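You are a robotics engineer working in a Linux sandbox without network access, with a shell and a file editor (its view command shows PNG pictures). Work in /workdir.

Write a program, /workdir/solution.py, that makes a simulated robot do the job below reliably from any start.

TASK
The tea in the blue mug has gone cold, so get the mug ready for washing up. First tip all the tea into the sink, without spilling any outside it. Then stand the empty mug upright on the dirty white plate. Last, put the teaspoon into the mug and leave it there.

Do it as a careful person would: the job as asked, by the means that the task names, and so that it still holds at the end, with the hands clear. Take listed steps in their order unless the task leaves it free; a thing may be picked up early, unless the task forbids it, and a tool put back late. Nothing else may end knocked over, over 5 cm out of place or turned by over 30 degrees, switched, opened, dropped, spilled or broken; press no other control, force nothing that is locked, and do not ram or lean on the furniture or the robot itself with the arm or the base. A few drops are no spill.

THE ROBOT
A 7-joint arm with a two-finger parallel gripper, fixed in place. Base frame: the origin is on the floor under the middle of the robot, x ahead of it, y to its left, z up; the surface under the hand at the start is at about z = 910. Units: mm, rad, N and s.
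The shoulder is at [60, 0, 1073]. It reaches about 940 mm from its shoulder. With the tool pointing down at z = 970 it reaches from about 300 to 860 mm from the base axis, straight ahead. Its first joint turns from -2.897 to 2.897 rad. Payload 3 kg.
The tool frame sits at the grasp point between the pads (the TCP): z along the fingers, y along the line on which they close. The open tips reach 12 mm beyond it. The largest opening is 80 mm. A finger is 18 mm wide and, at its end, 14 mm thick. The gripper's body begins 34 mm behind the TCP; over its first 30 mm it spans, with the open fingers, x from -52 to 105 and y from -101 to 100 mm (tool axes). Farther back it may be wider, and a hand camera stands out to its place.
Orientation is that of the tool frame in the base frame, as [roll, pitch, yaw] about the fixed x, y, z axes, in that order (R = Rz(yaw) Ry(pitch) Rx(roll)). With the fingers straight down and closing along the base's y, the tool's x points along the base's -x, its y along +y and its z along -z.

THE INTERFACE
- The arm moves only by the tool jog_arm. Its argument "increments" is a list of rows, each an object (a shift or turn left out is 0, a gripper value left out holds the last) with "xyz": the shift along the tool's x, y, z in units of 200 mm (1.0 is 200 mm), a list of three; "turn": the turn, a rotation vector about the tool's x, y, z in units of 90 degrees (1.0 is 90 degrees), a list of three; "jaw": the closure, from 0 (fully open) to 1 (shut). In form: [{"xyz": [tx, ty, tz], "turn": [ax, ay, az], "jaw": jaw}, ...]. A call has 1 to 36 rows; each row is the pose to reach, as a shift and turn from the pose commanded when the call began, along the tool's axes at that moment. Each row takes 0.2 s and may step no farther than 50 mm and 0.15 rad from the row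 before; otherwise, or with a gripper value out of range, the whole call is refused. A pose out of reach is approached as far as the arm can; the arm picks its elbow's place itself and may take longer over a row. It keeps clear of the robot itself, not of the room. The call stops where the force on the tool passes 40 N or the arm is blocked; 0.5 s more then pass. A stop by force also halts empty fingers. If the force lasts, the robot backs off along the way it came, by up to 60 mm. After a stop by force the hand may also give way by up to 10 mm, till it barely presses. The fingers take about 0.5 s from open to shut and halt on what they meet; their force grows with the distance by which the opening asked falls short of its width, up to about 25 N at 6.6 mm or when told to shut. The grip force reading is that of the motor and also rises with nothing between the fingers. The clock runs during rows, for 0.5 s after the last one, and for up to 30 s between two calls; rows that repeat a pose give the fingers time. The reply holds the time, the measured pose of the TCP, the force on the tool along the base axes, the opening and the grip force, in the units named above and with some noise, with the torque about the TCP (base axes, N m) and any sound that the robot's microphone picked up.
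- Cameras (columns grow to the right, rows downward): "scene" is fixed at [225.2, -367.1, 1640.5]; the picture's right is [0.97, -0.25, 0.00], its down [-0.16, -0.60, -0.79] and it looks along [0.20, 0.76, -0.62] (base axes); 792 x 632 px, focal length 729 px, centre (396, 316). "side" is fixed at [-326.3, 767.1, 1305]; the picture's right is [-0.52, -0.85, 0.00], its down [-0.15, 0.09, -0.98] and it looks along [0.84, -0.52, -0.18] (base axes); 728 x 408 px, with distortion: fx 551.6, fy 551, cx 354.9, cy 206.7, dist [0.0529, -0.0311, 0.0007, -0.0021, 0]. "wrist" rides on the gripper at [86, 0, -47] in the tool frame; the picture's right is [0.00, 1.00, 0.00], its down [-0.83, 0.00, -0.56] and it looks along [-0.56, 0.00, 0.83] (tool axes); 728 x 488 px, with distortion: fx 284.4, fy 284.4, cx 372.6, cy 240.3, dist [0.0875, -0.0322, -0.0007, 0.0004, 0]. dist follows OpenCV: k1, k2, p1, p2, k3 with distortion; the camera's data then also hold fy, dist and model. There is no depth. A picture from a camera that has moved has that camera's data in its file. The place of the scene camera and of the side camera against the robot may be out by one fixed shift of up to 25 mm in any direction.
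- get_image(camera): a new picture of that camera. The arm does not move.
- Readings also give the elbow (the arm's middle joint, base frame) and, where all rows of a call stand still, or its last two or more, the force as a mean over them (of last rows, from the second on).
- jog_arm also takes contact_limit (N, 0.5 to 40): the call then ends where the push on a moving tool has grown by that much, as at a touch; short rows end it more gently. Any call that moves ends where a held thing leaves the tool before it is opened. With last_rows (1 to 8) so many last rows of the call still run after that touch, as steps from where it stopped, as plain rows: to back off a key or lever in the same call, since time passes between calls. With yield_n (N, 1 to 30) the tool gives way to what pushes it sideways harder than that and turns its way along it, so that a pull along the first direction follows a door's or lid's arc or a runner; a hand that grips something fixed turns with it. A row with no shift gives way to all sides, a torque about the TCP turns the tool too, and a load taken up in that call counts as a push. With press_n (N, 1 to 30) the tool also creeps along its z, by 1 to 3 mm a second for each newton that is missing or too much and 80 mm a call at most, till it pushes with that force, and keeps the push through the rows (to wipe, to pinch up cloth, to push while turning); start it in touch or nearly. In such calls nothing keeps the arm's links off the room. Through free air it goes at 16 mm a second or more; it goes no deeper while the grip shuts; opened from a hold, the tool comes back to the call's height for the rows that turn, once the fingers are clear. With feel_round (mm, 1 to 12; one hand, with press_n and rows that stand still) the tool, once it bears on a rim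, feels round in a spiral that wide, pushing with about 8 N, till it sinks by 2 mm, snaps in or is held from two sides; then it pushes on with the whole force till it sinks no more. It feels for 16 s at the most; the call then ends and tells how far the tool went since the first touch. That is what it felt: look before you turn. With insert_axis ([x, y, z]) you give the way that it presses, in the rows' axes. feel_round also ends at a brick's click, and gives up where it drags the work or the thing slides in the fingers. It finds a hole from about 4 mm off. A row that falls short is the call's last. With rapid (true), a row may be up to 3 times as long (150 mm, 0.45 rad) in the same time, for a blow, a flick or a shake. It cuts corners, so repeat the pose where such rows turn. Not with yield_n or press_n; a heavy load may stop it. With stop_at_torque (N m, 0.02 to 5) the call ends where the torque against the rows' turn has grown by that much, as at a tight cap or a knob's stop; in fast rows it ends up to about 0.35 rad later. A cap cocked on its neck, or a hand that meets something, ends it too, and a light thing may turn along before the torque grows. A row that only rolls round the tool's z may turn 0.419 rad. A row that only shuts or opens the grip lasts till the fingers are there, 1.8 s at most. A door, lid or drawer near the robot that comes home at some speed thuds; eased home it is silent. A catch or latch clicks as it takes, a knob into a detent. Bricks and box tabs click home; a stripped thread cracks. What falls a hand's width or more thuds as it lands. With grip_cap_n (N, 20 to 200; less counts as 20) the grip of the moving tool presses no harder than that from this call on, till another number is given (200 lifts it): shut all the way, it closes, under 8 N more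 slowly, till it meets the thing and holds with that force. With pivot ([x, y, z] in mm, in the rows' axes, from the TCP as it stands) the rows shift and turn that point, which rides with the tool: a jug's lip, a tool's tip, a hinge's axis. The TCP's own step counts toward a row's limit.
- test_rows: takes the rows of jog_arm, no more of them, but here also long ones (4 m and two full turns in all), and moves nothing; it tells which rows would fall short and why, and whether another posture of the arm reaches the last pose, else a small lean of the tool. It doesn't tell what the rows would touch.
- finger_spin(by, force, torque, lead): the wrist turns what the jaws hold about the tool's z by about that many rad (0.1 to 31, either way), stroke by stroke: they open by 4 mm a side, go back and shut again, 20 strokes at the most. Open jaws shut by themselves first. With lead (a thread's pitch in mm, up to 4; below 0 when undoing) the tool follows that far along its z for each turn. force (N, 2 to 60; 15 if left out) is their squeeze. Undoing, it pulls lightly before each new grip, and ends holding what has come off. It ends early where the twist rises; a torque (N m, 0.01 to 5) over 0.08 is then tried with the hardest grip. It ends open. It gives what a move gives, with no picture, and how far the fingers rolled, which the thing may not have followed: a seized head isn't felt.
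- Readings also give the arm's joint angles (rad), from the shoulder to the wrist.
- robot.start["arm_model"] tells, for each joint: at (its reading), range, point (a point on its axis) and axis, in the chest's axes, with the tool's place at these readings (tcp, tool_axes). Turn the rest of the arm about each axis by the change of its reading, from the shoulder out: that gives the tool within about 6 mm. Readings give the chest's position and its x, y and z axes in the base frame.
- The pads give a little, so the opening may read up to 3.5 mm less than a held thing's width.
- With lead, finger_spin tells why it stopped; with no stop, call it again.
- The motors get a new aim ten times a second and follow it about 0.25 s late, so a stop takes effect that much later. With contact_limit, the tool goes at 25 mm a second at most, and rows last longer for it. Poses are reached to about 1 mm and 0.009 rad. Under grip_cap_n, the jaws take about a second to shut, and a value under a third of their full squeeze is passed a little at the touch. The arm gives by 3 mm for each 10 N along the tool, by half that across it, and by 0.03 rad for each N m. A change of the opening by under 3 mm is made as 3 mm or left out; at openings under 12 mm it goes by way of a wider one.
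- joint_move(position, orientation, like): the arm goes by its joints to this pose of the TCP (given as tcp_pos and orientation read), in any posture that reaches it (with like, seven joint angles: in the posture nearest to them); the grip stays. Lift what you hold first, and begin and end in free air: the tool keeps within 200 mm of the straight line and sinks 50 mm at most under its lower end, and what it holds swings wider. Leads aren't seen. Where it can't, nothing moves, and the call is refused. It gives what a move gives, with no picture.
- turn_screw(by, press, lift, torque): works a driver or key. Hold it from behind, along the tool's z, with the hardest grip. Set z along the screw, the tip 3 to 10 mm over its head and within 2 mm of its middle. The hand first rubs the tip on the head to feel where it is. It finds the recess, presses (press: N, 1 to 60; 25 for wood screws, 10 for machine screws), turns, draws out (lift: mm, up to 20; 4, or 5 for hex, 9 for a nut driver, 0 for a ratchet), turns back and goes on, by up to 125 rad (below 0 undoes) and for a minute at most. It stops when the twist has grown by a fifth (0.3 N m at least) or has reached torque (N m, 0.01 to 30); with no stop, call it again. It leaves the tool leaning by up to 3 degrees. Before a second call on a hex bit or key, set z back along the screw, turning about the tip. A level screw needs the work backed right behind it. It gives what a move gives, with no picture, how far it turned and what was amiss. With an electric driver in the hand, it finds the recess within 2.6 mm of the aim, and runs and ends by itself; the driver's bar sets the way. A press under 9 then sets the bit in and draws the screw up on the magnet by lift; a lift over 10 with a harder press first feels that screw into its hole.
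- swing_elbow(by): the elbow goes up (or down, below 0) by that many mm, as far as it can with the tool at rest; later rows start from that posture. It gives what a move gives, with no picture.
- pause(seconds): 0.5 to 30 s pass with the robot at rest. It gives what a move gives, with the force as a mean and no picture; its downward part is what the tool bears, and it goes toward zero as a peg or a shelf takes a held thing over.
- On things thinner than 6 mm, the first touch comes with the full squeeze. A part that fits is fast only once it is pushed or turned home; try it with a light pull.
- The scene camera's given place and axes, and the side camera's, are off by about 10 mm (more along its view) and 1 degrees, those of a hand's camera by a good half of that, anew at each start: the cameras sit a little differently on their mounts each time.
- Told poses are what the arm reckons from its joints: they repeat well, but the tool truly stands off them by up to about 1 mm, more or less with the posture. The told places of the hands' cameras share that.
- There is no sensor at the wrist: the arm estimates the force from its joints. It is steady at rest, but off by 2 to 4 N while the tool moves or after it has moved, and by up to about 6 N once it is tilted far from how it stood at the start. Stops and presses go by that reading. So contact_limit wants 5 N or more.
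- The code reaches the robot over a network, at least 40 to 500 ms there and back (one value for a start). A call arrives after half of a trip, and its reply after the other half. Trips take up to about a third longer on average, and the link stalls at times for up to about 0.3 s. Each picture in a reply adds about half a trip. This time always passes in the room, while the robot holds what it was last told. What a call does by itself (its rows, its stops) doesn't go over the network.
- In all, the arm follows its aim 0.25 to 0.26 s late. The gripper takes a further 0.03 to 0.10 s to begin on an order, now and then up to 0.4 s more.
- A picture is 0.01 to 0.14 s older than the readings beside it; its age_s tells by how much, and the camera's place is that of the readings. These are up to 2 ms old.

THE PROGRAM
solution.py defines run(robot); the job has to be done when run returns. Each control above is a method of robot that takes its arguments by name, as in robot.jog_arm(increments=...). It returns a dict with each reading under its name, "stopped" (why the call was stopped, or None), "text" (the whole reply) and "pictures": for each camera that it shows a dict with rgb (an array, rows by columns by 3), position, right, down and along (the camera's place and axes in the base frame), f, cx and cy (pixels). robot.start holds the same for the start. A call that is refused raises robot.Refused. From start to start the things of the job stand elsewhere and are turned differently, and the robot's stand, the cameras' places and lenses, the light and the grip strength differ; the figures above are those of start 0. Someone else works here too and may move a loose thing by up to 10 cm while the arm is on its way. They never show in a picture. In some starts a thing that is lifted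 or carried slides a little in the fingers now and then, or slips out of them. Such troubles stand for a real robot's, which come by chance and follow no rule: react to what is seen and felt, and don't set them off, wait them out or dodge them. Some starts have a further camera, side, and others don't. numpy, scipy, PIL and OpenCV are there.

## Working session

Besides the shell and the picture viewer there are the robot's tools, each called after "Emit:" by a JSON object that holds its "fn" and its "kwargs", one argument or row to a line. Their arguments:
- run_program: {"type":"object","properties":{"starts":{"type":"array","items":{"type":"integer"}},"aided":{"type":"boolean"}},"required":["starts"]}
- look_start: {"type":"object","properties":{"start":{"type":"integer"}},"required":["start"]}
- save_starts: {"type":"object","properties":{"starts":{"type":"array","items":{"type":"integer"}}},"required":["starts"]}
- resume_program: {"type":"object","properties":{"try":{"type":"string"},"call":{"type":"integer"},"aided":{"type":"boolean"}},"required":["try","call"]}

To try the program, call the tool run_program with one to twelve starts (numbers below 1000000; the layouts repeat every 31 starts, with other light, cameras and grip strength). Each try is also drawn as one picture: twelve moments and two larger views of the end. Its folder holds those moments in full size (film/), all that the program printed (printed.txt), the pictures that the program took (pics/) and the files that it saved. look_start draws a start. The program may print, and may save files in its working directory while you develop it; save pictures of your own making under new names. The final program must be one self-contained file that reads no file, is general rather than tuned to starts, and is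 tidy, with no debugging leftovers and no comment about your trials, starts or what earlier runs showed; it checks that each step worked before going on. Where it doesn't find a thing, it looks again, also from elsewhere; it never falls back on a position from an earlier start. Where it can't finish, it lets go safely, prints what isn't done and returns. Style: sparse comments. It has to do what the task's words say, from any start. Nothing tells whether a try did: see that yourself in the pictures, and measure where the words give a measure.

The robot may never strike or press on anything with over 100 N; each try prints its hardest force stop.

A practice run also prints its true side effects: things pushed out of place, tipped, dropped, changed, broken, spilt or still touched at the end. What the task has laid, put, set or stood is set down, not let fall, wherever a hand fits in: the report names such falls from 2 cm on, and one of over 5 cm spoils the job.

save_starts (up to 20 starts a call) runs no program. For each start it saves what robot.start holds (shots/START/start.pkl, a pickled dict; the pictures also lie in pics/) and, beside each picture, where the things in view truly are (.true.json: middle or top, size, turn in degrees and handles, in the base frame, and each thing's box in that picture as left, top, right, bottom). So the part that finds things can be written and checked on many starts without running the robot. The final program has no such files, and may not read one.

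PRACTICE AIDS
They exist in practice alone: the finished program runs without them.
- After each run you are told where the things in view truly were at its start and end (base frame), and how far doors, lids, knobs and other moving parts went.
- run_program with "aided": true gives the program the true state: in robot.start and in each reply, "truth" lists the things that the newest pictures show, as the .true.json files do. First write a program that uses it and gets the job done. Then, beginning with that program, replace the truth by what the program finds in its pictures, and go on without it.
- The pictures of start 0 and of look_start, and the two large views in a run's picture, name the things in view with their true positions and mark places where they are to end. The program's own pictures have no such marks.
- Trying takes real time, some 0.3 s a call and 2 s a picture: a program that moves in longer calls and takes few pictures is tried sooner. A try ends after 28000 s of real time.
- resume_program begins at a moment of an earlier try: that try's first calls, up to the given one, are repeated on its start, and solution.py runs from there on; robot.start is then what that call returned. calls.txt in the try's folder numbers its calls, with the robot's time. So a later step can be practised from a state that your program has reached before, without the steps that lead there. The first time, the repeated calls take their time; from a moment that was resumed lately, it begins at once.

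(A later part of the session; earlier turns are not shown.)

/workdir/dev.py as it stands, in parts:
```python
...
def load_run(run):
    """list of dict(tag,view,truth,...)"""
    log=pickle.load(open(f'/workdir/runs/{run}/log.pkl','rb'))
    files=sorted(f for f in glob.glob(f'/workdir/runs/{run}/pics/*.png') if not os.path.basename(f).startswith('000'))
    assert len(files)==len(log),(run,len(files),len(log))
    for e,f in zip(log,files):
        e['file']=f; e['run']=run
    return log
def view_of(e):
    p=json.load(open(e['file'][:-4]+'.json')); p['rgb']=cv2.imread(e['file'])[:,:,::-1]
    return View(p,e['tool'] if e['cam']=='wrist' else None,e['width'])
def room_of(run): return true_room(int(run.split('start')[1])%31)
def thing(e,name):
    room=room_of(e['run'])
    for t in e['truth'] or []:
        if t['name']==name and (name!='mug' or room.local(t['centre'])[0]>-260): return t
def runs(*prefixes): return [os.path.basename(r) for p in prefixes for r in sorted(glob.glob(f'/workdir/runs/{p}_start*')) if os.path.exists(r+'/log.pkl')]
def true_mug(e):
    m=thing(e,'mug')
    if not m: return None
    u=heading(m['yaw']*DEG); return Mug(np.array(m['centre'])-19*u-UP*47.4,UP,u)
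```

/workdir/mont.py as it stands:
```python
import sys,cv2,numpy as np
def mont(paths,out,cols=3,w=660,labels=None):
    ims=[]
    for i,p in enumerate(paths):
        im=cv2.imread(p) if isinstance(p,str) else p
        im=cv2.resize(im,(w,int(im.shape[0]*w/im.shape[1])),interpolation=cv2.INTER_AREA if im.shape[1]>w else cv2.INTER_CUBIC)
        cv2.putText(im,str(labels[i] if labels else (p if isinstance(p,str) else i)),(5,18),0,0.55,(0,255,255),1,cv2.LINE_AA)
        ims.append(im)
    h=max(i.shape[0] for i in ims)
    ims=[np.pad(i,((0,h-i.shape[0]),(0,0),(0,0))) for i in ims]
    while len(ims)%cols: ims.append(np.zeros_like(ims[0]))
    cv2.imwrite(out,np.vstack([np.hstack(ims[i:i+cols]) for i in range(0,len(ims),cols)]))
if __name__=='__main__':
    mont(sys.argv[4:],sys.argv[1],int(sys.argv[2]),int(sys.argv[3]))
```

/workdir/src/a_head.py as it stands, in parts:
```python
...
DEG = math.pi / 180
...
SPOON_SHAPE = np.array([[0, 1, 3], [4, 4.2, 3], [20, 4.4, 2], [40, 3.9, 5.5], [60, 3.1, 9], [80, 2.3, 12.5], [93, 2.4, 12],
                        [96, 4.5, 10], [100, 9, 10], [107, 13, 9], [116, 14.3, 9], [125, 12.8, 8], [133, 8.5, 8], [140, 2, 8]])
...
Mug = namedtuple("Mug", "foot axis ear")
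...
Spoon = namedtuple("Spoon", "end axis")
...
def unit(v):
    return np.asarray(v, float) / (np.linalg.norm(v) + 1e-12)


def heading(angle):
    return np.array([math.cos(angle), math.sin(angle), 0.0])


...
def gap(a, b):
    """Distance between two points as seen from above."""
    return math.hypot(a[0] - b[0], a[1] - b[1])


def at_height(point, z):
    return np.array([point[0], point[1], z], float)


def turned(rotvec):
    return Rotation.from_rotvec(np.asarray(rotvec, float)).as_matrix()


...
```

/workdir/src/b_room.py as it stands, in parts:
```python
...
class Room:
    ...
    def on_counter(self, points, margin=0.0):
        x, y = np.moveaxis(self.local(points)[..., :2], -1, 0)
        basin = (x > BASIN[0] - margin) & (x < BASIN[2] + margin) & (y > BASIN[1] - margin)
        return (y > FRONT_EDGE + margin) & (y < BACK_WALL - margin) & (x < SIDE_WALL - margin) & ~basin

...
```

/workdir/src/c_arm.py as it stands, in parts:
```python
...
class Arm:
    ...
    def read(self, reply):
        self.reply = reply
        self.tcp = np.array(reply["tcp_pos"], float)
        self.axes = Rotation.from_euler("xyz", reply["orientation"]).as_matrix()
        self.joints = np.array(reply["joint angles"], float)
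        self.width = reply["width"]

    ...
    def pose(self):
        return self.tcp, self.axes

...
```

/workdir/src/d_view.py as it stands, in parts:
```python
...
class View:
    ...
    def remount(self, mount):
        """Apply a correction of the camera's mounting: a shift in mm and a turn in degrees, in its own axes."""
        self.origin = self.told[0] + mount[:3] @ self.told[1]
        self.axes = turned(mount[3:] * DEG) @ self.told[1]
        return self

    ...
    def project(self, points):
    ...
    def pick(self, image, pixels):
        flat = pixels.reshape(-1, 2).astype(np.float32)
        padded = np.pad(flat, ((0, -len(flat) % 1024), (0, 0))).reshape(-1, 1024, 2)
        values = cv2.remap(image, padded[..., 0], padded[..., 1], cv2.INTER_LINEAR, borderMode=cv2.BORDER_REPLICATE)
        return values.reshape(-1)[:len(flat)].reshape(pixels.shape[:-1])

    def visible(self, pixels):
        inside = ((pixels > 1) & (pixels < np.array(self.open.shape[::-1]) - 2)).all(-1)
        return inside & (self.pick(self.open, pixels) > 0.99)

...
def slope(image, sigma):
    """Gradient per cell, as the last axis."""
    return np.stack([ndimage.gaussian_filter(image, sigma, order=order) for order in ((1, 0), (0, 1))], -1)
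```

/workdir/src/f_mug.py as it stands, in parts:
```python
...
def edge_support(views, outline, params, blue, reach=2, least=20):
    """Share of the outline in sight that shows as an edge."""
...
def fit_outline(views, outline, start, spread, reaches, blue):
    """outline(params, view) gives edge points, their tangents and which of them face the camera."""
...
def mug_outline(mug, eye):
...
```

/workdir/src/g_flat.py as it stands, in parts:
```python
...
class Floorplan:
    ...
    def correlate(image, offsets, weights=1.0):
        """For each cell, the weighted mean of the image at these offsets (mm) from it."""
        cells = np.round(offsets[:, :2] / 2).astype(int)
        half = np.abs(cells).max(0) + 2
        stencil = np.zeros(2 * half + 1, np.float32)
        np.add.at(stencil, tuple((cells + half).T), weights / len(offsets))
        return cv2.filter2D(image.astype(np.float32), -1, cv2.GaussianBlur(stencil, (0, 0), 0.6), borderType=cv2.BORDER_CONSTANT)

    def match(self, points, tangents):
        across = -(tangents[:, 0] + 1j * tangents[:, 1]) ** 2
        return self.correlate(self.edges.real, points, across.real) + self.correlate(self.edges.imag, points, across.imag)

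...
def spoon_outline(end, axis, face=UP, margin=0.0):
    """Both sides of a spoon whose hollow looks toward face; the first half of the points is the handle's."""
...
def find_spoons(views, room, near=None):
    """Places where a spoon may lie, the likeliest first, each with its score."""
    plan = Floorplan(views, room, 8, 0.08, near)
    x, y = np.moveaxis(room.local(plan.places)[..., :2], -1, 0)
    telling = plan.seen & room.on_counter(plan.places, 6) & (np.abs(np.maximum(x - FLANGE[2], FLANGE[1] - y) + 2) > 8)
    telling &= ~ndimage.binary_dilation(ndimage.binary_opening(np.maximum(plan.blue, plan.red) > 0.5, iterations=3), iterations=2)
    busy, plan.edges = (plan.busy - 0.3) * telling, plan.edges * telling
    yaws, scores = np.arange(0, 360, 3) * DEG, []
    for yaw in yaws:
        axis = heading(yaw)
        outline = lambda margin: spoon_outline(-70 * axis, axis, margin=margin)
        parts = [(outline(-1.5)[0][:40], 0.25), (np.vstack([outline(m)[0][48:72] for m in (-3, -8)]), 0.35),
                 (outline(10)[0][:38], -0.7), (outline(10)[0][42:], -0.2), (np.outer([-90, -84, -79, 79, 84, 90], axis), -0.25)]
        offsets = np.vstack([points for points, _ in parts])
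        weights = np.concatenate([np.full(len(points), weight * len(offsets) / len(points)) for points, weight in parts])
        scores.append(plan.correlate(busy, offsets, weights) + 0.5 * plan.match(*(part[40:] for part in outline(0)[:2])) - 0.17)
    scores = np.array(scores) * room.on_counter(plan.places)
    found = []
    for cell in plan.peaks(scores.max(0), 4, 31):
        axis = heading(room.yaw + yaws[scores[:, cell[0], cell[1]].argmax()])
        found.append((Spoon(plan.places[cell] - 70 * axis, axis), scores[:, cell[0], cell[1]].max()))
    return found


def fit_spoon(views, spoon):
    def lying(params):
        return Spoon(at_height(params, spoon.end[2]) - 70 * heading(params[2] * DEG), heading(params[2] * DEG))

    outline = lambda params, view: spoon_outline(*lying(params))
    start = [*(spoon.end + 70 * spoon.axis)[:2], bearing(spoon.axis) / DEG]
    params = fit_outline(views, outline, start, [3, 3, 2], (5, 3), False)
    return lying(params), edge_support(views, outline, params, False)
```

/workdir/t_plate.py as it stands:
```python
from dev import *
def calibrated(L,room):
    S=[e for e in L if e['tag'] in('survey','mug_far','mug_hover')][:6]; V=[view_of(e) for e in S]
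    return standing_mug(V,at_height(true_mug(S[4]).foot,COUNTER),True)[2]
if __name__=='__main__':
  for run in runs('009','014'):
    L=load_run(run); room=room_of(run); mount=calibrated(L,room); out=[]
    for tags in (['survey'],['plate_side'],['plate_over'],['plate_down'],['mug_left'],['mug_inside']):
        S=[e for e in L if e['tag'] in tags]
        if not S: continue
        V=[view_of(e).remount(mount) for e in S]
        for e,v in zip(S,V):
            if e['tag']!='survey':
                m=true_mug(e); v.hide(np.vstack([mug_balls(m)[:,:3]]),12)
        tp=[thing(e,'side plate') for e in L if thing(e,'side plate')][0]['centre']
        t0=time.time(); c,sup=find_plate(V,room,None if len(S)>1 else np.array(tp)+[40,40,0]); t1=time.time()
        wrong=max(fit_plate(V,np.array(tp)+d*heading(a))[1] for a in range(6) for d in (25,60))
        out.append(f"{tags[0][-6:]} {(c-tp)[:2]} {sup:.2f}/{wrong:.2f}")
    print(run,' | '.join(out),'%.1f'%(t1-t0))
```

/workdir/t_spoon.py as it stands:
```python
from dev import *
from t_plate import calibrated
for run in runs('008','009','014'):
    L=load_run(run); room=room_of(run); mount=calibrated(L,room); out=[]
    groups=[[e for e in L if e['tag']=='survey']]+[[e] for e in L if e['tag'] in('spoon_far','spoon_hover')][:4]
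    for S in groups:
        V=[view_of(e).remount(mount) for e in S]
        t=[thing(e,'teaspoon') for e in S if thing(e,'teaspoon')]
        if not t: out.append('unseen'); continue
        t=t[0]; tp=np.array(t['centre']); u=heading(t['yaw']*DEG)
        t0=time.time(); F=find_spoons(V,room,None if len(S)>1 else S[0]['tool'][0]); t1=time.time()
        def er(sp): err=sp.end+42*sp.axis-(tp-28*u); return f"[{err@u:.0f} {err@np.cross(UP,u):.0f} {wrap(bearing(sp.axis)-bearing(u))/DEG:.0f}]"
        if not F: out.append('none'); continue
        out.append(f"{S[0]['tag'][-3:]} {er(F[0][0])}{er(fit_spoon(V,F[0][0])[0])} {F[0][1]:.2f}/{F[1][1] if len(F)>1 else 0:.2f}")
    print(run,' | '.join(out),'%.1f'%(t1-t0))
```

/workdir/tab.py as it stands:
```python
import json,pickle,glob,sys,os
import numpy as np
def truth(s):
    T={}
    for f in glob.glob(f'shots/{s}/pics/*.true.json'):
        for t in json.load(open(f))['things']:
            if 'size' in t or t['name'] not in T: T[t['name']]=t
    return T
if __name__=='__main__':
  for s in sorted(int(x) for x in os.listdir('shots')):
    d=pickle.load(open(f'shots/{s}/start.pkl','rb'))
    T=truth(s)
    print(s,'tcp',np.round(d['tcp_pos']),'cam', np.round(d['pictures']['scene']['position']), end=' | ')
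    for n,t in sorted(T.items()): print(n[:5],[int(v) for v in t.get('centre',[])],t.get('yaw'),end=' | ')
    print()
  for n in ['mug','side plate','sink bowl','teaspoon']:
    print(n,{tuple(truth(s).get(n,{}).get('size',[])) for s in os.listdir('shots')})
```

```bash
cd /workdir && python3 - <<'E'
s=open('src/g_flat.py').read()
a=s.index("    yaws, scores = np.arange(0, 360, 3) * DEG, []"); b=s.index("    scores = np.array(scores) * room.on_counter(plan.places)")
s=s[:a]+'''
    def contrast(*parts):
        offsets = np.vstack([points for points, _ in parts])
        return plan.correlate(busy, offsets, np.concatenate([[w * len(offsets) / len(p)] * len(p) for p, w in parts]))

    yaws, scores = np.arange(0, 360, 3) * DEG, []
    for yaw in yaws:
        axis = heading(yaw)
        edge, inner, core, outer = (spoon_outline(-70 * axis, axis, margin=m) for m in (0, -2, -8, 10))
        handle = contrast((inner[0][:40], 1), (outer[0][:38], -0.8), (np.outer([-90, -84, -79], axis), -0.2))
        bowl = contrast((np.vstack([inner[0][48:72], core[0][48:72]]), 0.7), (outer[0][42:], -0.5), (np.outer([79, 84, 90], axis), -0.2))
        bowl += plan.match(edge[0][40:], edge[1][40:])
        scores.append(np.sqrt(np.maximum(handle, 0)) * np.maximum(bowl, 0))
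'''+s[b:]
s=s[:s.index("def fit_spoon")].rstrip()+"\n"
open('src/g_flat.py','w').write(s)
s=open('t_spoon.py').read().replace("{er(fit_spoon(V,F[0][0])[0])}","")
s=s.replace("        if not F:","        other=max([f[1] for f in F if gap(f[0].end+117*f[0].axis,tp+47*u)>30],default=0)\n        if not F:").replace("{F[1][1] if len(F)>1 else 0:.2f}","{F[1][1] if len(F)>1 else 0:.2f}/{other:.2f}")
open('t_spoon.py','w').write(s)
E
python3 t_spoon.py
```

```text
008_start1 vey [1 2 -1] 0.47/0.29/0.29 3.3
008_start3 vey [0 1 -1] 0.68/0.28/0.28 | far [0 1 -4] 0.55/0.23/0.23 | ver [-2 1 -1] 0.42/0.27/0.14 1.2
009_start2 vey [2 -3 2] 0.43/0.26/0.26 | far [7 -1 2] 0.49/0.25/0.25 | ver [-6 -0 -1] 0.45/0.26/0.19 1.4
009_start4 vey [2 -4 2] 0.42/0.25/0.25 3.2
009_start5 vey [1 -4 3] 0.64/0.27/0.27 | far [-3 3 -0] 0.62/0.30/0.30 | ver [-1 -0 3] 0.55/0.22/0.22 | far [2 0 0] 0.56/0.24/0.24 | ver [-3 0 3] 0.52/0.21/0.13 1.4
009_start6 vey [2 1 0] 0.59/0.28/0.28 | far [3 1 0] 0.59/0.30/0.23 | ver [3 -5 3] 0.52/0.17/0.17 1.3
014_start10 vey [0 1 0] 0.56/0.27/0.27 | far [5 0 0] 0.53/0.24/0.24 | ver [2 1 0] 0.69/0.27/0.25 1.2
014_start11 vey [2 -3 2] 0.61/0.28/0.28 | far [5 -1 2] 0.73/0.22/0.22 | ver [-10 1 0] 0.26/0.20/0.20 | far [5 -0 0] 0.74/0.19/0.18 | ver [6 -1 0] 0.64/0.18/0.18 1.4
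014_start12 vey [1 -2 2] 0.29/0.27/0.27 3.2
014_start14 vey [0 -4 2] 0.57/0.27/0.27 | far [5 1 2] 0.63/0.31/0.31 | ver [4 4 -1] 0.57/0.25/0.25 0.8
014_start15 vey [3 -0 0] 0.66/0.25/0.25 | far [6 -2 0] 0.63/0.24/0.18 | ver [2 -0 0] 0.74/0.27/0.22 1.2
014_start7 vey [2 2 -1] 0.60/0.28/0.28 | far [-3 0 -1] 0.93/0.21/0.21 | ver [-0 2 -1] 0.71/0.22/0.22 1.4
014_start8 vey [1 -4 3] 0.52/0.28/0.28 3.1
014_start9 vey [2 1 -1] 0.69/0.30/0.30 | far [3 0 2] 0.81/0.25/0.25 | ver [-3 6 -4] 0.47/0.16/0.13 | far [4 2 -1] 0.76/0.33/0.33 | ver [3 2 -1] 0.53/0.26/0.26 1.4
```

```bash
cd /workdir && cat > src/h_held.py <<'E'


# ---------------------------------------------------------------- things in the hand, and checks

def in_room(thing, pose):
    """A mug or spoon given in the tool's frame, in the robot's frame."""
    return type(thing)(pose[0] + pose[1] @ thing[0], *(pose[1] @ v for v in thing[1:]))


def in_tool(thing, pose):
    return type(thing)(pose[1].T @ (thing[0] - pose[0]), *(pose[1].T @ v for v in thing[1:]))


def held_mug(view, gripped):
    """The mug in the tool's frame, allowing for a slide and a swivel since it was gripped, and its support."""
    def posed(params):
        slide, shift, swivel, sag = params
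        turn = turned([sag * DEG, swivel * DEG, 0])
        return Mug(turn @ (gripped.foot + [shift, 0, slide]), turn @ gripped.axis, turn @ gripped.ear)

    outline = lambda params, view: mug_outline(in_room(posed(params), view.tool), view.origin)
    starts = [(slide, 0, swivel, 0) for slide in range(0, 42, 3) for swivel in range(-24, 25, 3)]
    start = max(starts, key=lambda params: edge_support([view], outline, params, True, reach=6))
    params = fit_outline([view], outline, start, [5, 2, 4, 2], (12, 7, 4, 3), True)
    return posed(params), edge_support([view], outline, params, True, reach=3)


def outline_matcher(views, sigma):
    """Scores outlines against the sharp edges that all these pictures have in the same place."""
    gradients = np.array([slope(view.light, 0.7) @ [1j, 1] for view in views])
    size = np.abs(gradients) + 1e-9
    edges = np.clip(size.min(0) / 0.04 - 0.25, 0, 1) * ((gradients / size) ** 2).mean(0)
    view = views[-1]
    maps = [cv2.GaussianBlur(part.astype(np.float32), (0, 0), sigma) for part in (edges.real, edges.imag)]

    def score(points, tangents):
        pixels = view.project(points)
        along = (view.project(points + tangents) - pixels) @ [1, 1j]
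        along = along / (np.abs(along) + 1e-9)
        match = -((view.pick(maps[0], pixels) + 1j * view.pick(maps[1], pixels)) * along.conj() ** 2).real
        seen = view.visible(pixels)
        return (match * seen).sum(-1) / np.maximum(seen.sum(-1), 0.6 * seen.shape[-1])

    return score


def held_spoon(views, gripped, along):
    """The spoon in the tool's frame, allowing for a slide, a droop and a roll since it was gripped, and its score."""
    score, (tcp, axes) = outline_matcher(views, 2.0), views[-1].tool
    pivot = gripped.end + along * gripped.axis
    points, tangents, _ = spoon_outline(np.zeros(3), np.array([1.0, 0, 0]))
    points = points - [along, 0, np.interp(along, SPOON_SHAPE[:, 0], SPOON_SHAPE[:, 2])]
    belly = points.copy()
    belly[41::2, 2] -= 0.6 * np.abs(belly[41::2, 1])
    belly[:, 1] = 0
    slides = np.arange(-12, 25, 3)[:, None, None] * np.array([1, 0, 0])
    frame = np.array([gripped.axis, [0, -1, 0], np.cross(gripped.axis, [0, -1, 0])]).T
    best = (-1,)
    for roll, droop, yaw in itertools.product((0, 180, 90, -90), range(-15, 61, 3), np.arange(-7.5, 8, 1.5)):
        on_edge = roll % 180 != 0
        turn = frame @ turned([0, droop * DEG, 0]) @ turned([0, 0, yaw * DEG]) @ turned([roll * DEG, 0, 0]) @ turned([0, 10 * DEG * on_edge, 0])
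        scores = score(tcp + (pivot + ((belly if on_edge else points)[20:] + slides) @ turn.T) @ axes.T, tangents[20:] @ turn.T @ axes.T)
        if scores.max() > best[0]:
            shape = pivot + (points + slides[scores.argmax()]) @ turn.T
            best = scores.max(), shape[:2].mean(0), shape[-2:].mean(0), (roll,droop,yaw,slides[scores.argmax(),0,0])
    return Spoon(best[1], unit(best[2] - best[1])), best[0], best[3]
E
cat > t_held.py <<'E'
from dev import *
from t_plate import calibrated
for run in runs('009','014'):
    L=load_run(run); room=room_of(run); mount=calibrated(L,room); out=[]
    sh=[e for e in L if e['tag']=='mug_shut'][0]; g=in_tool(true_mug(sh),sh['tool']); g=g._replace(foot=np.array([0,-36.5,sh['tool'][0][2]-910]))
    for e in L:
        if e['tag'] in('mug_lift','pour70','poured','mug_back','plate_over') or (e['tag']=='mug_over' and len(out)<2):
            t0=time.time(); m,sup=held_mug(view_of(e).remount(mount),g); t1=time.time()
            out.append(f"{m.foot[2]-g.foot[2]:.0f} {m.axis[0]/DEG:.0f} {m.axis[1]/DEG:.0f} {sup:.2f}")
    print(run,' | '.join(out),'%.1f'%(t1-t0)); out=[]
    for i,e in enumerate(L):
        if e['tag']=='spoon_shut':
            t=thing(e,'teaspoon'); u=unit(at_height(e['tool'][1][:,0],0)); along=70-(np.array(t['centre'])-e['tool'][0])@u
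            g=in_tool(Spoon(at_height(e['tool'][0]-along*u,915.5),u),e['tool'])
        if e['tag'] in('spoon_lift','ins_back','ins_top') and e['width']>0.6 and e['width']<12:
            for S in [[e]]+[[L[i-1],e]]*(e['tag']=='ins_top'):
                t0=time.time(); sp,sc,p=held_spoon([view_of(x).remount(mount) for x in S],g,along); t1=time.time()
                t=thing(e,'teaspoon'); c=e['tool'][1].T@(np.array(t['centre'])-e['tool'][0])
                out.append(f"{e['tag'][-4:]}{len(S)} {sc:.2f} {[float(x) for x in p]} {np.round(sp.end+70*sp.axis-c)}")
    if out: print('     ',' | '.join(out),'%.1f'%(t1-t0))
E
python3 t_held.py
```

```text
009_start2 2 -1 -2 0.99 | 1 -0 -2 1.00 | 0 -1 -2 1.00 | 1 -1 -2 0.96 | 2 -1 -2 0.99 | 2 -1 -2 1.00 0.3
      lift1 0.50 [-90.0, 60.0, 6.0, 24.0] [-38.   3.  38.] | back1 0.53 [90.0, 57.0, -7.5, 24.0] [-34.  -2.  38.] | _top1 0.52 [90.0, 60.0, -7.5, 24.0] [-38.  -1.  38.] | _top2 0.52 [-90.0, 60.0, 6.0, 24.0] [-38.   4.  38.] 0.5
009_start4 1 -1 -2 0.96 | 2 -21 -2 0.31 0.3
009_start5 -1 -0 -1 0.96 | -2 0 -1 0.97 | -3 0 -1 0.99 | -4 1 -1 0.99 | -2 0 -1 0.96 | -2 0 -2 0.92 0.3
      lift1 0.53 [-90.0, 18.0, 6.0, 6.0] [-7. -2. 17.] | lift1 0.55 [-90.0, 6.0, 3.0, 3.0] [-3. -1. 10.] 0.5
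009_start6 1 -0 -3 0.99 | 1 -0 -2 0.96 | -1 -0 -2 1.00 | 2 2 -2 0.88 | 1 -0 -2 0.95 | 0 -0 -3 0.97 0.3
014_start10 2 -0 -3 0.71 | 0 -2 -2 0.66 | 2 -0 -2 0.61 | 1 0 -2 0.69 | 2 -0 -3 0.67 | 2 -1 -1 0.65 0.3
      lift1 0.47 [90.0, 21.0, 0.0, 18.0] [-2. -8. 26.] | back1 0.50 [90.0, 60.0, -6.0, 21.0] [-39.  -2.  37.] | _top1 0.48 [90.0, 60.0, -7.5, 24.0] [-41.  -1.  39.] | _top2 0.48 [90.0, 60.0, -7.5, 24.0] [-41.  -1.  39.] 0.6
014_start11 4 2 -0 0.67 | 5 2 -0 0.65 | 3 1 -2 0.62 | 2 2 -1 0.60 | 5 1 -2 0.59 | 5 1 -2 0.62 0.3
      lift1 0.51 [-90.0, 60.0, 3.0, 21.0] [-39.   6.  36.] 0.5
014_start12 2 1 -2 0.90 | 2 1 -2 0.91 | 1 1 -1 0.92 | 1 2 -2 0.89 | 1 1 -2 0.90 | 1 1 -2 0.95 0.3
014_start14 1 3 0 0.90 | 1 1 1 0.93 | 0 3 1 0.88 | 0 -0 1 1.00 | 2 3 1 0.89 | 3 3 1 0.92 0.4
      lift1 0.38 [-90.0, -6.0, 6.0, -6.0] [-4.  2. -3.] | back1 0.45 [90.0, 36.0, -1.5, 18.0] [-4. -7. 31.] | _top1 0.48 [90.0, 45.0, 3.0, 24.0] [ -8. -12.  39.] | _top2 0.40 [90.0, 39.0, -1.5, 18.0] [-6. -7. 32.] 0.6
014_start15 1 -1 -1 0.74 | 0 -1 -1 0.75 | -1 -1 -2 0.77 | 2 1 -3 0.64 | 0 -1 -1 0.74 | 1 -1 -1 0.69 0.3
      lift1 0.43 [90.0, 18.0, -3.0, 15.0] [-0. -6. 22.] | back1 0.54 [90.0, 18.0, -1.5, 15.0] [-1. -6. 22.] | _top1 0.48 [90.0, 60.0, -7.5, 21.0] [-39.  -1.  35.] | _top2 0.46 [90.0, 21.0, -3.0, 18.0] [-2. -5. 26.] 0.6
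014_start7 2 -1 -1 0.99 | 1 -1 -2 0.99 | 1 -0 -2 1.00 | 0 0 -2 0.98 | 2 -1 -2 0.96 | 2 -1 -2 0.90 0.4
      lift1 0.58 [90.0, 51.0, -7.5, 24.0] [-2. -3. 44.] | back1 0.52 [90.0, 45.0, -6.0, 12.0] [-4. -3. 31.] | _top1 0.54 [90.0, 45.0, -6.0, 12.0] [-4. -3. 31.] | _top2 0.51 [90.0, 45.0, -6.0, 12.0] [-4. -3. 31.] 0.6
014_start8 5 1 -2 0.79 | 8 1 -2 0.75 | 3 -0 -3 0.71 | 5 3 -1 0.78 | 33 11 -1 0.74 | 32 16 -2 0.72 0.3
014_start9 2 -1 -4 0.90 | 2 -1 -4 0.91 | 1 -1 -3 0.98 | -0 -0 -3 0.93 | 1 -1 -3 0.92 | 3 -2 -3 1.00 0.3
      lift1 0.55 [-90.0, 9.0, 7.5, 24.0] [23.  1. 14.] | back1 0.59 [-90.0, 15.0, -3.0, 0.0] [-1.  4.  4.] | _top1 0.59 [-90.0, 15.0, -3.0, 0.0] [-2.  4.  5.] | _top2 0.53 [-90.0, 15.0, -3.0, 0.0] [-2.  4.  5.] 0.6
```

```bash
cd /workdir && ls && wc -l src/*.py && cat src/a_head.py src/b_room.py src/c_arm.py
```

```text
aided1.py
base.py
dev.py
ex1.py
ex2.py
ex3.py
ex4.py
ex5.py
ex6.py
geo.py
kin.py
mont.py
pics
runs
shots
solution.py
src
start0
t_dim.py
t_held.py
t_log.py
t_mug.py
t_plate.py
t_pour.py
t_sink.py
t_sp0.py
t_sp1.py
t_sp2.py
t_sp3.py
t_sp4.py
t_spoon.py
tab.py
v
  106 src/a_head.py
   62 src/b_room.py
  235 src/c_arm.py
   89 src/d_view.py
   79 src/e_sink.py
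  119 src/f_mug.py
  113 src/g_flat.py
   66 src/h_held.py
  869 total
"""Tip the tea into the sink, stand the mug on the plate, put the teaspoon into the mug."""
import itertools
import math
from collections import namedtuple

import cv2
import numpy as np
from scipy import ndimage
from scipy.optimize import least_squares
from scipy.spatial import cKDTree
from scipy.spatial.transform import Rotation

DEG = math.pi / 180
UP = np.array([0.0, 0.0, 1.0])
COUNTER = 910.0

# Sizes of the things, in mm.
MUG_RADIUS, MUG_HEIGHT, MUG_WALL, MUG_FLOOR = 39.0, 95.0, 4.5, 8.0
MUG_EAR = np.array([[50, 85], [62, 81], [70, 72], [73, 60], [70, 48], [62, 37], [51, 29]], float)
PLATE_RADIUS, PLATE_HEIGHT, PLATE_FLOOR = 99.0, 20.0, 6.0
SPOON_LENGTH = 140.0
# From the handle's end: distance, half width and height as it lies.
SPOON_SHAPE = np.array([[0, 1, 3], [4, 4.2, 3], [20, 4.4, 2], [40, 3.9, 5.5], [60, 3.1, 9], [80, 2.3, 12.5], [93, 2.4, 12],
                        [96, 4.5, 10], [100, 9, 10], [107, 13, 9], [116, 14.3, 9], [125, 12.8, 8], [133, 8.5, 8], [140, 2, 8]])

# The fitted kitchen, from the middle of the sink: x to the right, y to the back, z above the counter.
BASIN = (-214, -190, 214, 187)
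FLANGE = (-251, -223, 251, 282)
FRONT_EDGE, BACK_WALL, SIDE_WALL = -318, 308, 900
COUNTER_BOXES = np.array([
    [[-2000, FRONT_EDGE, -900], [BASIN[0], BACK_WALL, 2]],
    [[BASIN[2], FRONT_EDGE, -900], [SIDE_WALL, BACK_WALL, 0]],
    [[FLANGE[0], FRONT_EDGE, -900], [FLANGE[2], BASIN[1], 4]],
    [[FLANGE[0], BASIN[3], -900], [FLANGE[2], BACK_WALL, 4]],
    [[BASIN[0], BASIN[1], -900], [BASIN[2], BASIN[3], -150]]], float)
WALL_BOXES = np.array([
    [[-2000, BACK_WALL, -900], [2000, 900, 2000]],
    [[SIDE_WALL, -2000, -900], [2000, 900, 2000]],
    [[265, -35, 470], [SIDE_WALL, BACK_WALL, 1500]]], float)
PIPES = [
    (27, [[0, 218, 0], [0, 218, 280]]),
    (18, [[0, 218, 280], [0, 195, 338], [0, 135, 360], [0, 72, 338], [0, 45, 280], [0, 37, 225]]),
    (16, [[0, 220, 60], [58, 222, 60], [66, 224, 160]]),
    (24, [[314, 204, 0], [314, 204, 135]]),
    (9, [[314, 204, 140], [222, 104, 137]])]

# foot: middle of the base; axis: toward the opening; ear: toward the handle.
Mug = namedtuple("Mug", "foot axis ear")
# end: end of the handle; axis: toward the bowl.
Spoon = namedtuple("Spoon", "end axis")


class Failure(Exception):
    pass


def unit(v):
    return np.asarray(v, float) / (np.linalg.norm(v) + 1e-12)


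def heading(angle):
    return np.array([math.cos(angle), math.sin(angle), 0.0])


def bearing(v):
    return math.atan2(v[1], v[0])


def wrap(angle):
    return (angle + math.pi) % (2 * math.pi) - math.pi


def angle_between(a, b):
    return math.acos(np.clip(unit(a) @ unit(b), -1, 1))


def gap(a, b):
    """Distance between two points as seen from above."""
    return math.hypot(a[0] - b[0], a[1] - b[1])


def at_height(point, z):
    return np.array([point[0], point[1], z], float)


def turned(rotvec):
    return Rotation.from_rotvec(np.asarray(rotvec, float)).as_matrix()


def rotvec_of(matrix):
    return Rotation.from_matrix(matrix).as_rotvec()


def swing(a, b):
    """Shortest rotation vector that takes direction a to direction b."""
    return unit(np.cross(a, b)) * angle_between(a, b)


def pointing_down(yaw, pitch=0.0):
    """Tool axes with x at this yaw and the fingers pitched from straight down toward x."""
    c, s = math.cos(yaw), math.sin(yaw)
    return np.array([[c, s, 0], [s, -c, 0], [0, 0, -1.0]]) @ turned([0, pitch, 0])


def grid(*ranges):
    return np.stack(np.meshgrid(*ranges, indexing="ij"), -1).astype(float)


# ---------------------------------------------------------------- room

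def box_distance(points, boxes):
    excess = np.maximum(boxes[:, 0] - points[:, None], points[:, None] - boxes[:, 1])
    return (np.linalg.norm(np.maximum(excess, 0), axis=2) + np.minimum(excess.max(2), 0)).min(1)


def line_distance(points, corners):
    a, step = corners[:-1], np.diff(corners, axis=0)
    offset = points[:, None] - a
    along = np.clip((offset * step).sum(2) / (step * step).sum(1), 0, 1)
    return np.linalg.norm(offset - along[..., None] * step, axis=2).min(1)


def cylinder_distance(points, foot, axis, radius, height):
    along = (points - foot) @ axis
    side = np.linalg.norm(points - foot - along[:, None] * axis, axis=1) - radius
    end = np.maximum(-along, along - height)
    return np.hypot(np.maximum(side, 0), np.maximum(end, 0)) + np.minimum(np.maximum(side, end), 0)


def ear_points(mug):
    return mug.foot + MUG_EAR[:, :1] * mug.ear + MUG_EAR[:, 1:] * mug.axis


class Room:
    """The kitchen in the robot's frame, with the things last seen standing in it."""

    def __init__(self, x, y, yaw):
        self.origin, self.yaw = np.array([x, y, COUNTER]), yaw
        self.axes = turned([0, 0, yaw])
        self.clutter = self.mug = self.plate = self.spoon = None

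    def local(self, points):
        return (np.asarray(points, float) - self.origin) @ self.axes

    def world(self, points):
        return np.asarray(points, float) @ self.axes.T + self.origin

    def on_counter(self, points, margin=0.0):
        x, y = np.moveaxis(self.local(points)[..., :2], -1, 0)
        basin = (x > BASIN[0] - margin) & (x < BASIN[2] + margin) & (y > BASIN[1] - margin)
        return (y > FRONT_EDGE + margin) & (y < BACK_WALL - margin) & (x < SIDE_WALL - margin) & ~basin

    def distance(self, points, ignore=()):
        local = self.local(points)
        found = [box_distance(local, WALL_BOXES)]
        found += [line_distance(local, np.array(pipe, float)) - radius for radius, pipe in PIPES]
        if "counter" not in ignore:
            found.append(box_distance(local, COUNTER_BOXES))
        if self.clutter is not None:
            found.append(self.clutter.query(points, distance_upper_bound=150)[0] - 4)
        if self.mug is not None and "mug" not in ignore:
            found.append(cylinder_distance(points, self.mug.foot, self.mug.axis, MUG_RADIUS, MUG_HEIGHT))
            found.append(line_distance(points, ear_points(self.mug)) - 8)
        if self.plate is not None and "plate" not in ignore:
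            found.append(cylinder_distance(points, self.plate, UP, PLATE_RADIUS, PLATE_HEIGHT))
        if self.spoon is not None and "spoon" not in ignore:
            found.append(line_distance(points, self.spoon.end + np.outer([0, SPOON_LENGTH], self.spoon.axis)) - 9)
        return np.min(found, axis=0)


# ---------------------------------------------------------------- arm

def balls(radius, points):
    points = np.reshape(points, (-1, 3))
    return np.c_[points, np.full(len(points), radius)]


HAND_BALLS = np.vstack([
    balls(11, grid([-12, 12], np.linspace(-91, 91, 13), [-46])),
    balls(13, grid([-17, 17], np.linspace(-89, 89, 11), [-70, -100])),
    balls(10, grid([-43], [-16, 0, 16], [-46, -66, -86])),
    balls(8, [[40, 0, -86], [55, 0, -78], [70, 0, -70]]),
    balls(23, [[93, 0, -57]]),
    balls(28, [[25, -58, -128]]),
    balls(48, [[0, 0, -135], [0, 0, -170]]),
    balls(54, [[0, 0, -207], [0, 0, -245]])])
# Along the forearm and along the wrist's pitch axis, from the wrist; then the radius.
FOREARM_BALLS = np.array([[0, 0, 56], [0, 75, 55], [-60, 85, 45], [-120, 75, 45], [-200, 25, 62], [-290, 0, 64]], float)


def finger_balls(opening):
    side = np.array([[7, 5, 8], [7, -6, 8], [12, -17, 9], [17, -28, 10]], float)
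    return np.array([[x, sign * (opening / 2 + y), z, radius]
                     for y, z, radius in side for sign in (-1, 1) for x in (-3, 3)])


def mug_balls(mug):
    across = np.cross(mug.axis, mug.ear)
    ring = [33 * (math.cos(a) * mug.ear + math.sin(a) * across) for a in np.arange(12) * 30 * DEG]
    wall = [mug.foot + r + h * mug.axis for r in ring for h in (7, 34, 61, 88)]
    return np.vstack([balls(7, wall), balls(8, ear_points(mug))])


def spoon_balls(spoon):
    return np.vstack([balls(6, spoon.end + np.outer(np.arange(5, 95, 12), spoon.axis)),
                      balls(13, spoon.end + np.outer([105, 116, 127], spoon.axis))])


def yaw_and_lean(axes):
    lean = swing(-UP, axes[:, 2])
    return bearing((turned(-lean) @ axes)[:, 0]), lean


def straight(start, goal, laps=0):
    """A leg maps 0..1 to a pose (position, axes); this one goes straight, with laps extra full turns."""
    (yaw0, lean0), (yaw1, lean1) = yaw_and_lean(start[1]), yaw_and_lean(goal[1])
    spin = wrap(yaw1 - yaw0) + 2 * math.pi * laps
    return lambda u: (start[0] + u * (goal[0] - start[0]),
                      turned(lean0 + u * (lean1 - lean0)) @ pointing_down(yaw0 + u * spin))


def shifted(pose, by):
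    return pose[0] + by, pose[1]


def steps_needed(leg, step, turn):
    poses = [leg(u) for u in np.linspace(0, 1, 9)]
    return 8 * max(max(np.linalg.norm(b[0] - a[0]) / step, np.linalg.norm(rotvec_of(a[1].T @ b[1])) / turn)
                   for a, b in zip(poses, poses[1:]))


class Chain:
    """The arm's kinematics, from the model that the robot gives."""

    def __init__(self, start):
        model, chest = start["arm_model"], np.array(start["chest position"])
        self.zero = np.array(model["at"])
        self.low, self.high = np.array(model["range"]).T
        self.points = np.array(model["point"]) + chest
        self.axes = np.array([unit(a) for a in model["axis"]])
        self.tcp = np.array(model["tcp"]) + chest
        self.tool = Rotation.from_matrix(np.array(model["tool_axes"]).T).as_matrix()

    def forward(self, joints):
        turns = turned(self.axes * (joints - self.zero)[:, None])
        total, shift = np.eye(3), np.zeros(3)
        points, axes = np.empty((7, 3)), np.empty((7, 3))
        for i in range(7):
            points[i], axes[i] = total @ self.points[i] + shift, total @ self.axes[i]
            total = total @ turns[i]
            shift = points[i] - total @ self.points[i]
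        return total @ self.tcp + shift, total @ self.tool, points, axes

    def follow(self, joints, pose):
        """Joints nearest to the given ones that reach the pose well inside their ranges, or None."""
        for _ in range(10):
            tcp, tool, points, axes = self.forward(joints)
            error = np.r_[(pose[0] - tcp) / 300, rotvec_of(pose[1] @ tool.T)]
            if np.abs(error).max() < 2e-3:
                return joints
            free = np.ones(7)
            jacobian = np.vstack([np.cross(axes, tcp - points).T / 300, axes.T])
            for _ in range(3):
                part = jacobian * free
                step = part.T @ np.linalg.solve(part @ part.T + 1e-3 * np.eye(6), error)
                stuck = ((joints + step > self.high - 0.06) & (step > 0)) | ((joints + step < self.low + 0.06) & (step < 0))
                if not stuck.any():
                    break
                free[stuck] = 0
            joints = joints + step * ~stuck * min(1, 0.25 / (np.abs(step).max() + 1e-9))
        return None

    def slack(self, joints):
        return np.minimum(joints - self.low, self.high - joints).min()

    def forearm_balls(self, joints):
        _, _, points, axes = self.forward(joints)
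        return np.c_[points[5] + FOREARM_BALLS[:, :2] @ axes[4:6], FOREARM_BALLS[:, 2]]


Plan = namedtuple("Plan", "legs pose joints clearance slack")


class Arm:
    def __init__(self, robot):
        self.robot, self.chain = robot, Chain(robot.start)
        self.room = None
        self.load = np.empty((0, 4))
        self.read(robot.start)

    def read(self, reply):
        self.reply = reply
        self.tcp = np.array(reply["tcp_pos"], float)
        self.axes = Rotation.from_euler("xyz", reply["orientation"]).as_matrix()
        self.joints = np.array(reply["joint angles"], float)
        self.width = reply["width"]

    @property
    def pose(self):
        return self.tcp, self.axes

    def here(self):
        return Plan([], self.pose, self.joints, math.inf, math.inf)

    def clearance(self, poses, touch=(), opening=None, load=None):
        """Least room round the hand at these poses; fingers and load may meet what touch names."""
        tips = np.vstack([finger_balls(self.width if opening is None else opening), self.load if load is None else load])
        least = math.inf
        for shape, ignore in ((HAND_BALLS, ()), (tips, touch)):
            centres = np.vstack([tcp + shape[:, :3] @ axes.T for tcp, axes in poses])
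            least = min(least, (self.room.distance(centres, ignore) - np.tile(shape[:, 3], len(poses))).min())
        return least

    def extend(self, plan, leg, **shape):
        """The plan with one more leg, or None where the joints can't follow it."""
        if plan is None:
            return None
        poses = [leg(u) for u in np.linspace(0, 1, 2 + int(steps_needed(leg, 22, 0.13)))]
        joints, slack, links = plan.joints, plan.slack, []
        for pose in poses[1:]:
            joints = self.chain.follow(joints, pose)
            if joints is None:
                return None
            slack = min(slack, self.chain.slack(joints))
            links.append(self.chain.forearm_balls(joints))
        links = np.vstack(links)
        clearance = min(plan.clearance, self.clearance(poses[1:], **shape),
                        (self.room.distance(links[:, :3]) - links[:, 3]).min())
        return Plan(plan.legs + [leg], poses[-1], joints, clearance, slack)

    def direct(self, plan, goal, **shape):
        return plan and self.extend(plan, straight(plan.pose, goal), **shape)

    def route(self, goal, start=None, enough=18.0, **shape):
        """A way through free air to the goal: straight if that is clear, else higher or round the front."""
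        start = (start or self.here())._replace(legs=[], clearance=math.inf, slack=math.inf)
        first, last = start.pose, goal
        enough = min(enough, self.clearance([first, last], **shape) - 1)
        spin = wrap(yaw_and_lean(last[1])[0] - yaw_and_lean(first[1])[0])
        middle = (self.chain.low[6] + self.chain.high[6]) / 2
        around = wrap(bearing(last[0]) - bearing(first[0]))
        laps = sorted((0, -1, 1), key=lambda n: abs(start.joints[6] + around - spin - 2 * math.pi * n - middle))[:2]
        laps = [n for n in laps if abs(start.joints[6] + around - spin - 2 * math.pi * n - middle) < 4.2]
        best = None
        for corners, n in itertools.product(self.detours(first, last), laps):
            legs, pose = [], first
            for point, turns in corners:
                after = (point, last[1] if turns else pose[1])
                legs.append(straight(pose, after, n if turns else 0))
                pose = after
            plan = start
            for leg in legs:
                plan = self.extend(plan, leg, **shape)
            if plan is not None and plan.clearance >= enough:
                return plan
            if plan is not None and (best is None or plan.clearance > best.clearance):
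                best = plan
        return best if best is not None and best.clearance >= min(enough, 6) else None

    def detours(self, first, last):
        """Corner points of possible routes; the flag marks the leg on which the hand turns."""
        a, b = first[0], last[0]
        yield [(b, True)]
        top = max(a[2], b[2])
        for z in (top, top + 45, top + 110):
            corners = [(at_height(a, z), False), (at_height(b, z), True), (b, False)]
            yield [c for c, before in zip(corners, [a] + [c[0] for c in corners]) if c[1] or np.linalg.norm(c[0] - before) > 1]
        for height in (160, 230):
            open_air = self.room.world([np.clip(self.room.local((a + b) / 2)[0], 150, 480), -170, height])
            yield [(open_air, True), (b, False)]
            yield [(open_air, False), (b, True)]
            if max(a[2], b[2]) < open_air[2]:
                yield [(at_height(a, open_air[2]), False), (open_air, False), (open_air, True),
                       (at_height(b, open_air[2]), False), (b, False)]

    def rows(self, poses):
        return [{"xyz": (self.axes.T @ (tcp - self.tcp) / 200).tolist(),
                 "turn": (rotvec_of(self.axes.T @ axes) / (math.pi / 2)).tolist()} for tcp, axes in poses]

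    def move(self, legs, step=42.0, turn=0.13, **options):
        """Run the legs with gentle starts and stops; False if the arm was stopped or fell short."""
        for leg in legs:
            rows = steps_needed(leg, step, turn) * math.pi / 2
            calls = 1 + int(rows / 36)
            eased = (1 - np.cos(np.linspace(0, math.pi, 2 + int(rows / calls))[1:])) / 2
            for call in range(calls):
                poses = [leg((call + u) / calls) for u in eased]
                lag = self.tcp - leg(call / calls)[0], rotvec_of(self.axes @ leg(call / calls)[1].T)
                poses = [(tcp + (1 - u) * lag[0], turned((1 - u) * lag[1]) @ axes) for (tcp, axes), u in zip(poses, eased)]
                self.read(self.robot.jog_arm(increments=self.rows(poses), **options))
                if self.reply["stopped"] or np.linalg.norm(self.tcp - poses[-1][0]) > 10 \
                        or np.linalg.norm(rotvec_of(self.axes.T @ poses[-1][1])) > 0.08:
                    return False
        return True

    def shift(self, by, **options):
        return self.move([straight(self.pose, shifted(self.pose, by))], **options)

    def grip(self, opening):
        self.read(self.robot.jog_arm(increments=[{"jaw": 1 - opening / 80}] * 4))

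    def wait(self, seconds):
        self.read(self.robot.pause(seconds=seconds))
```

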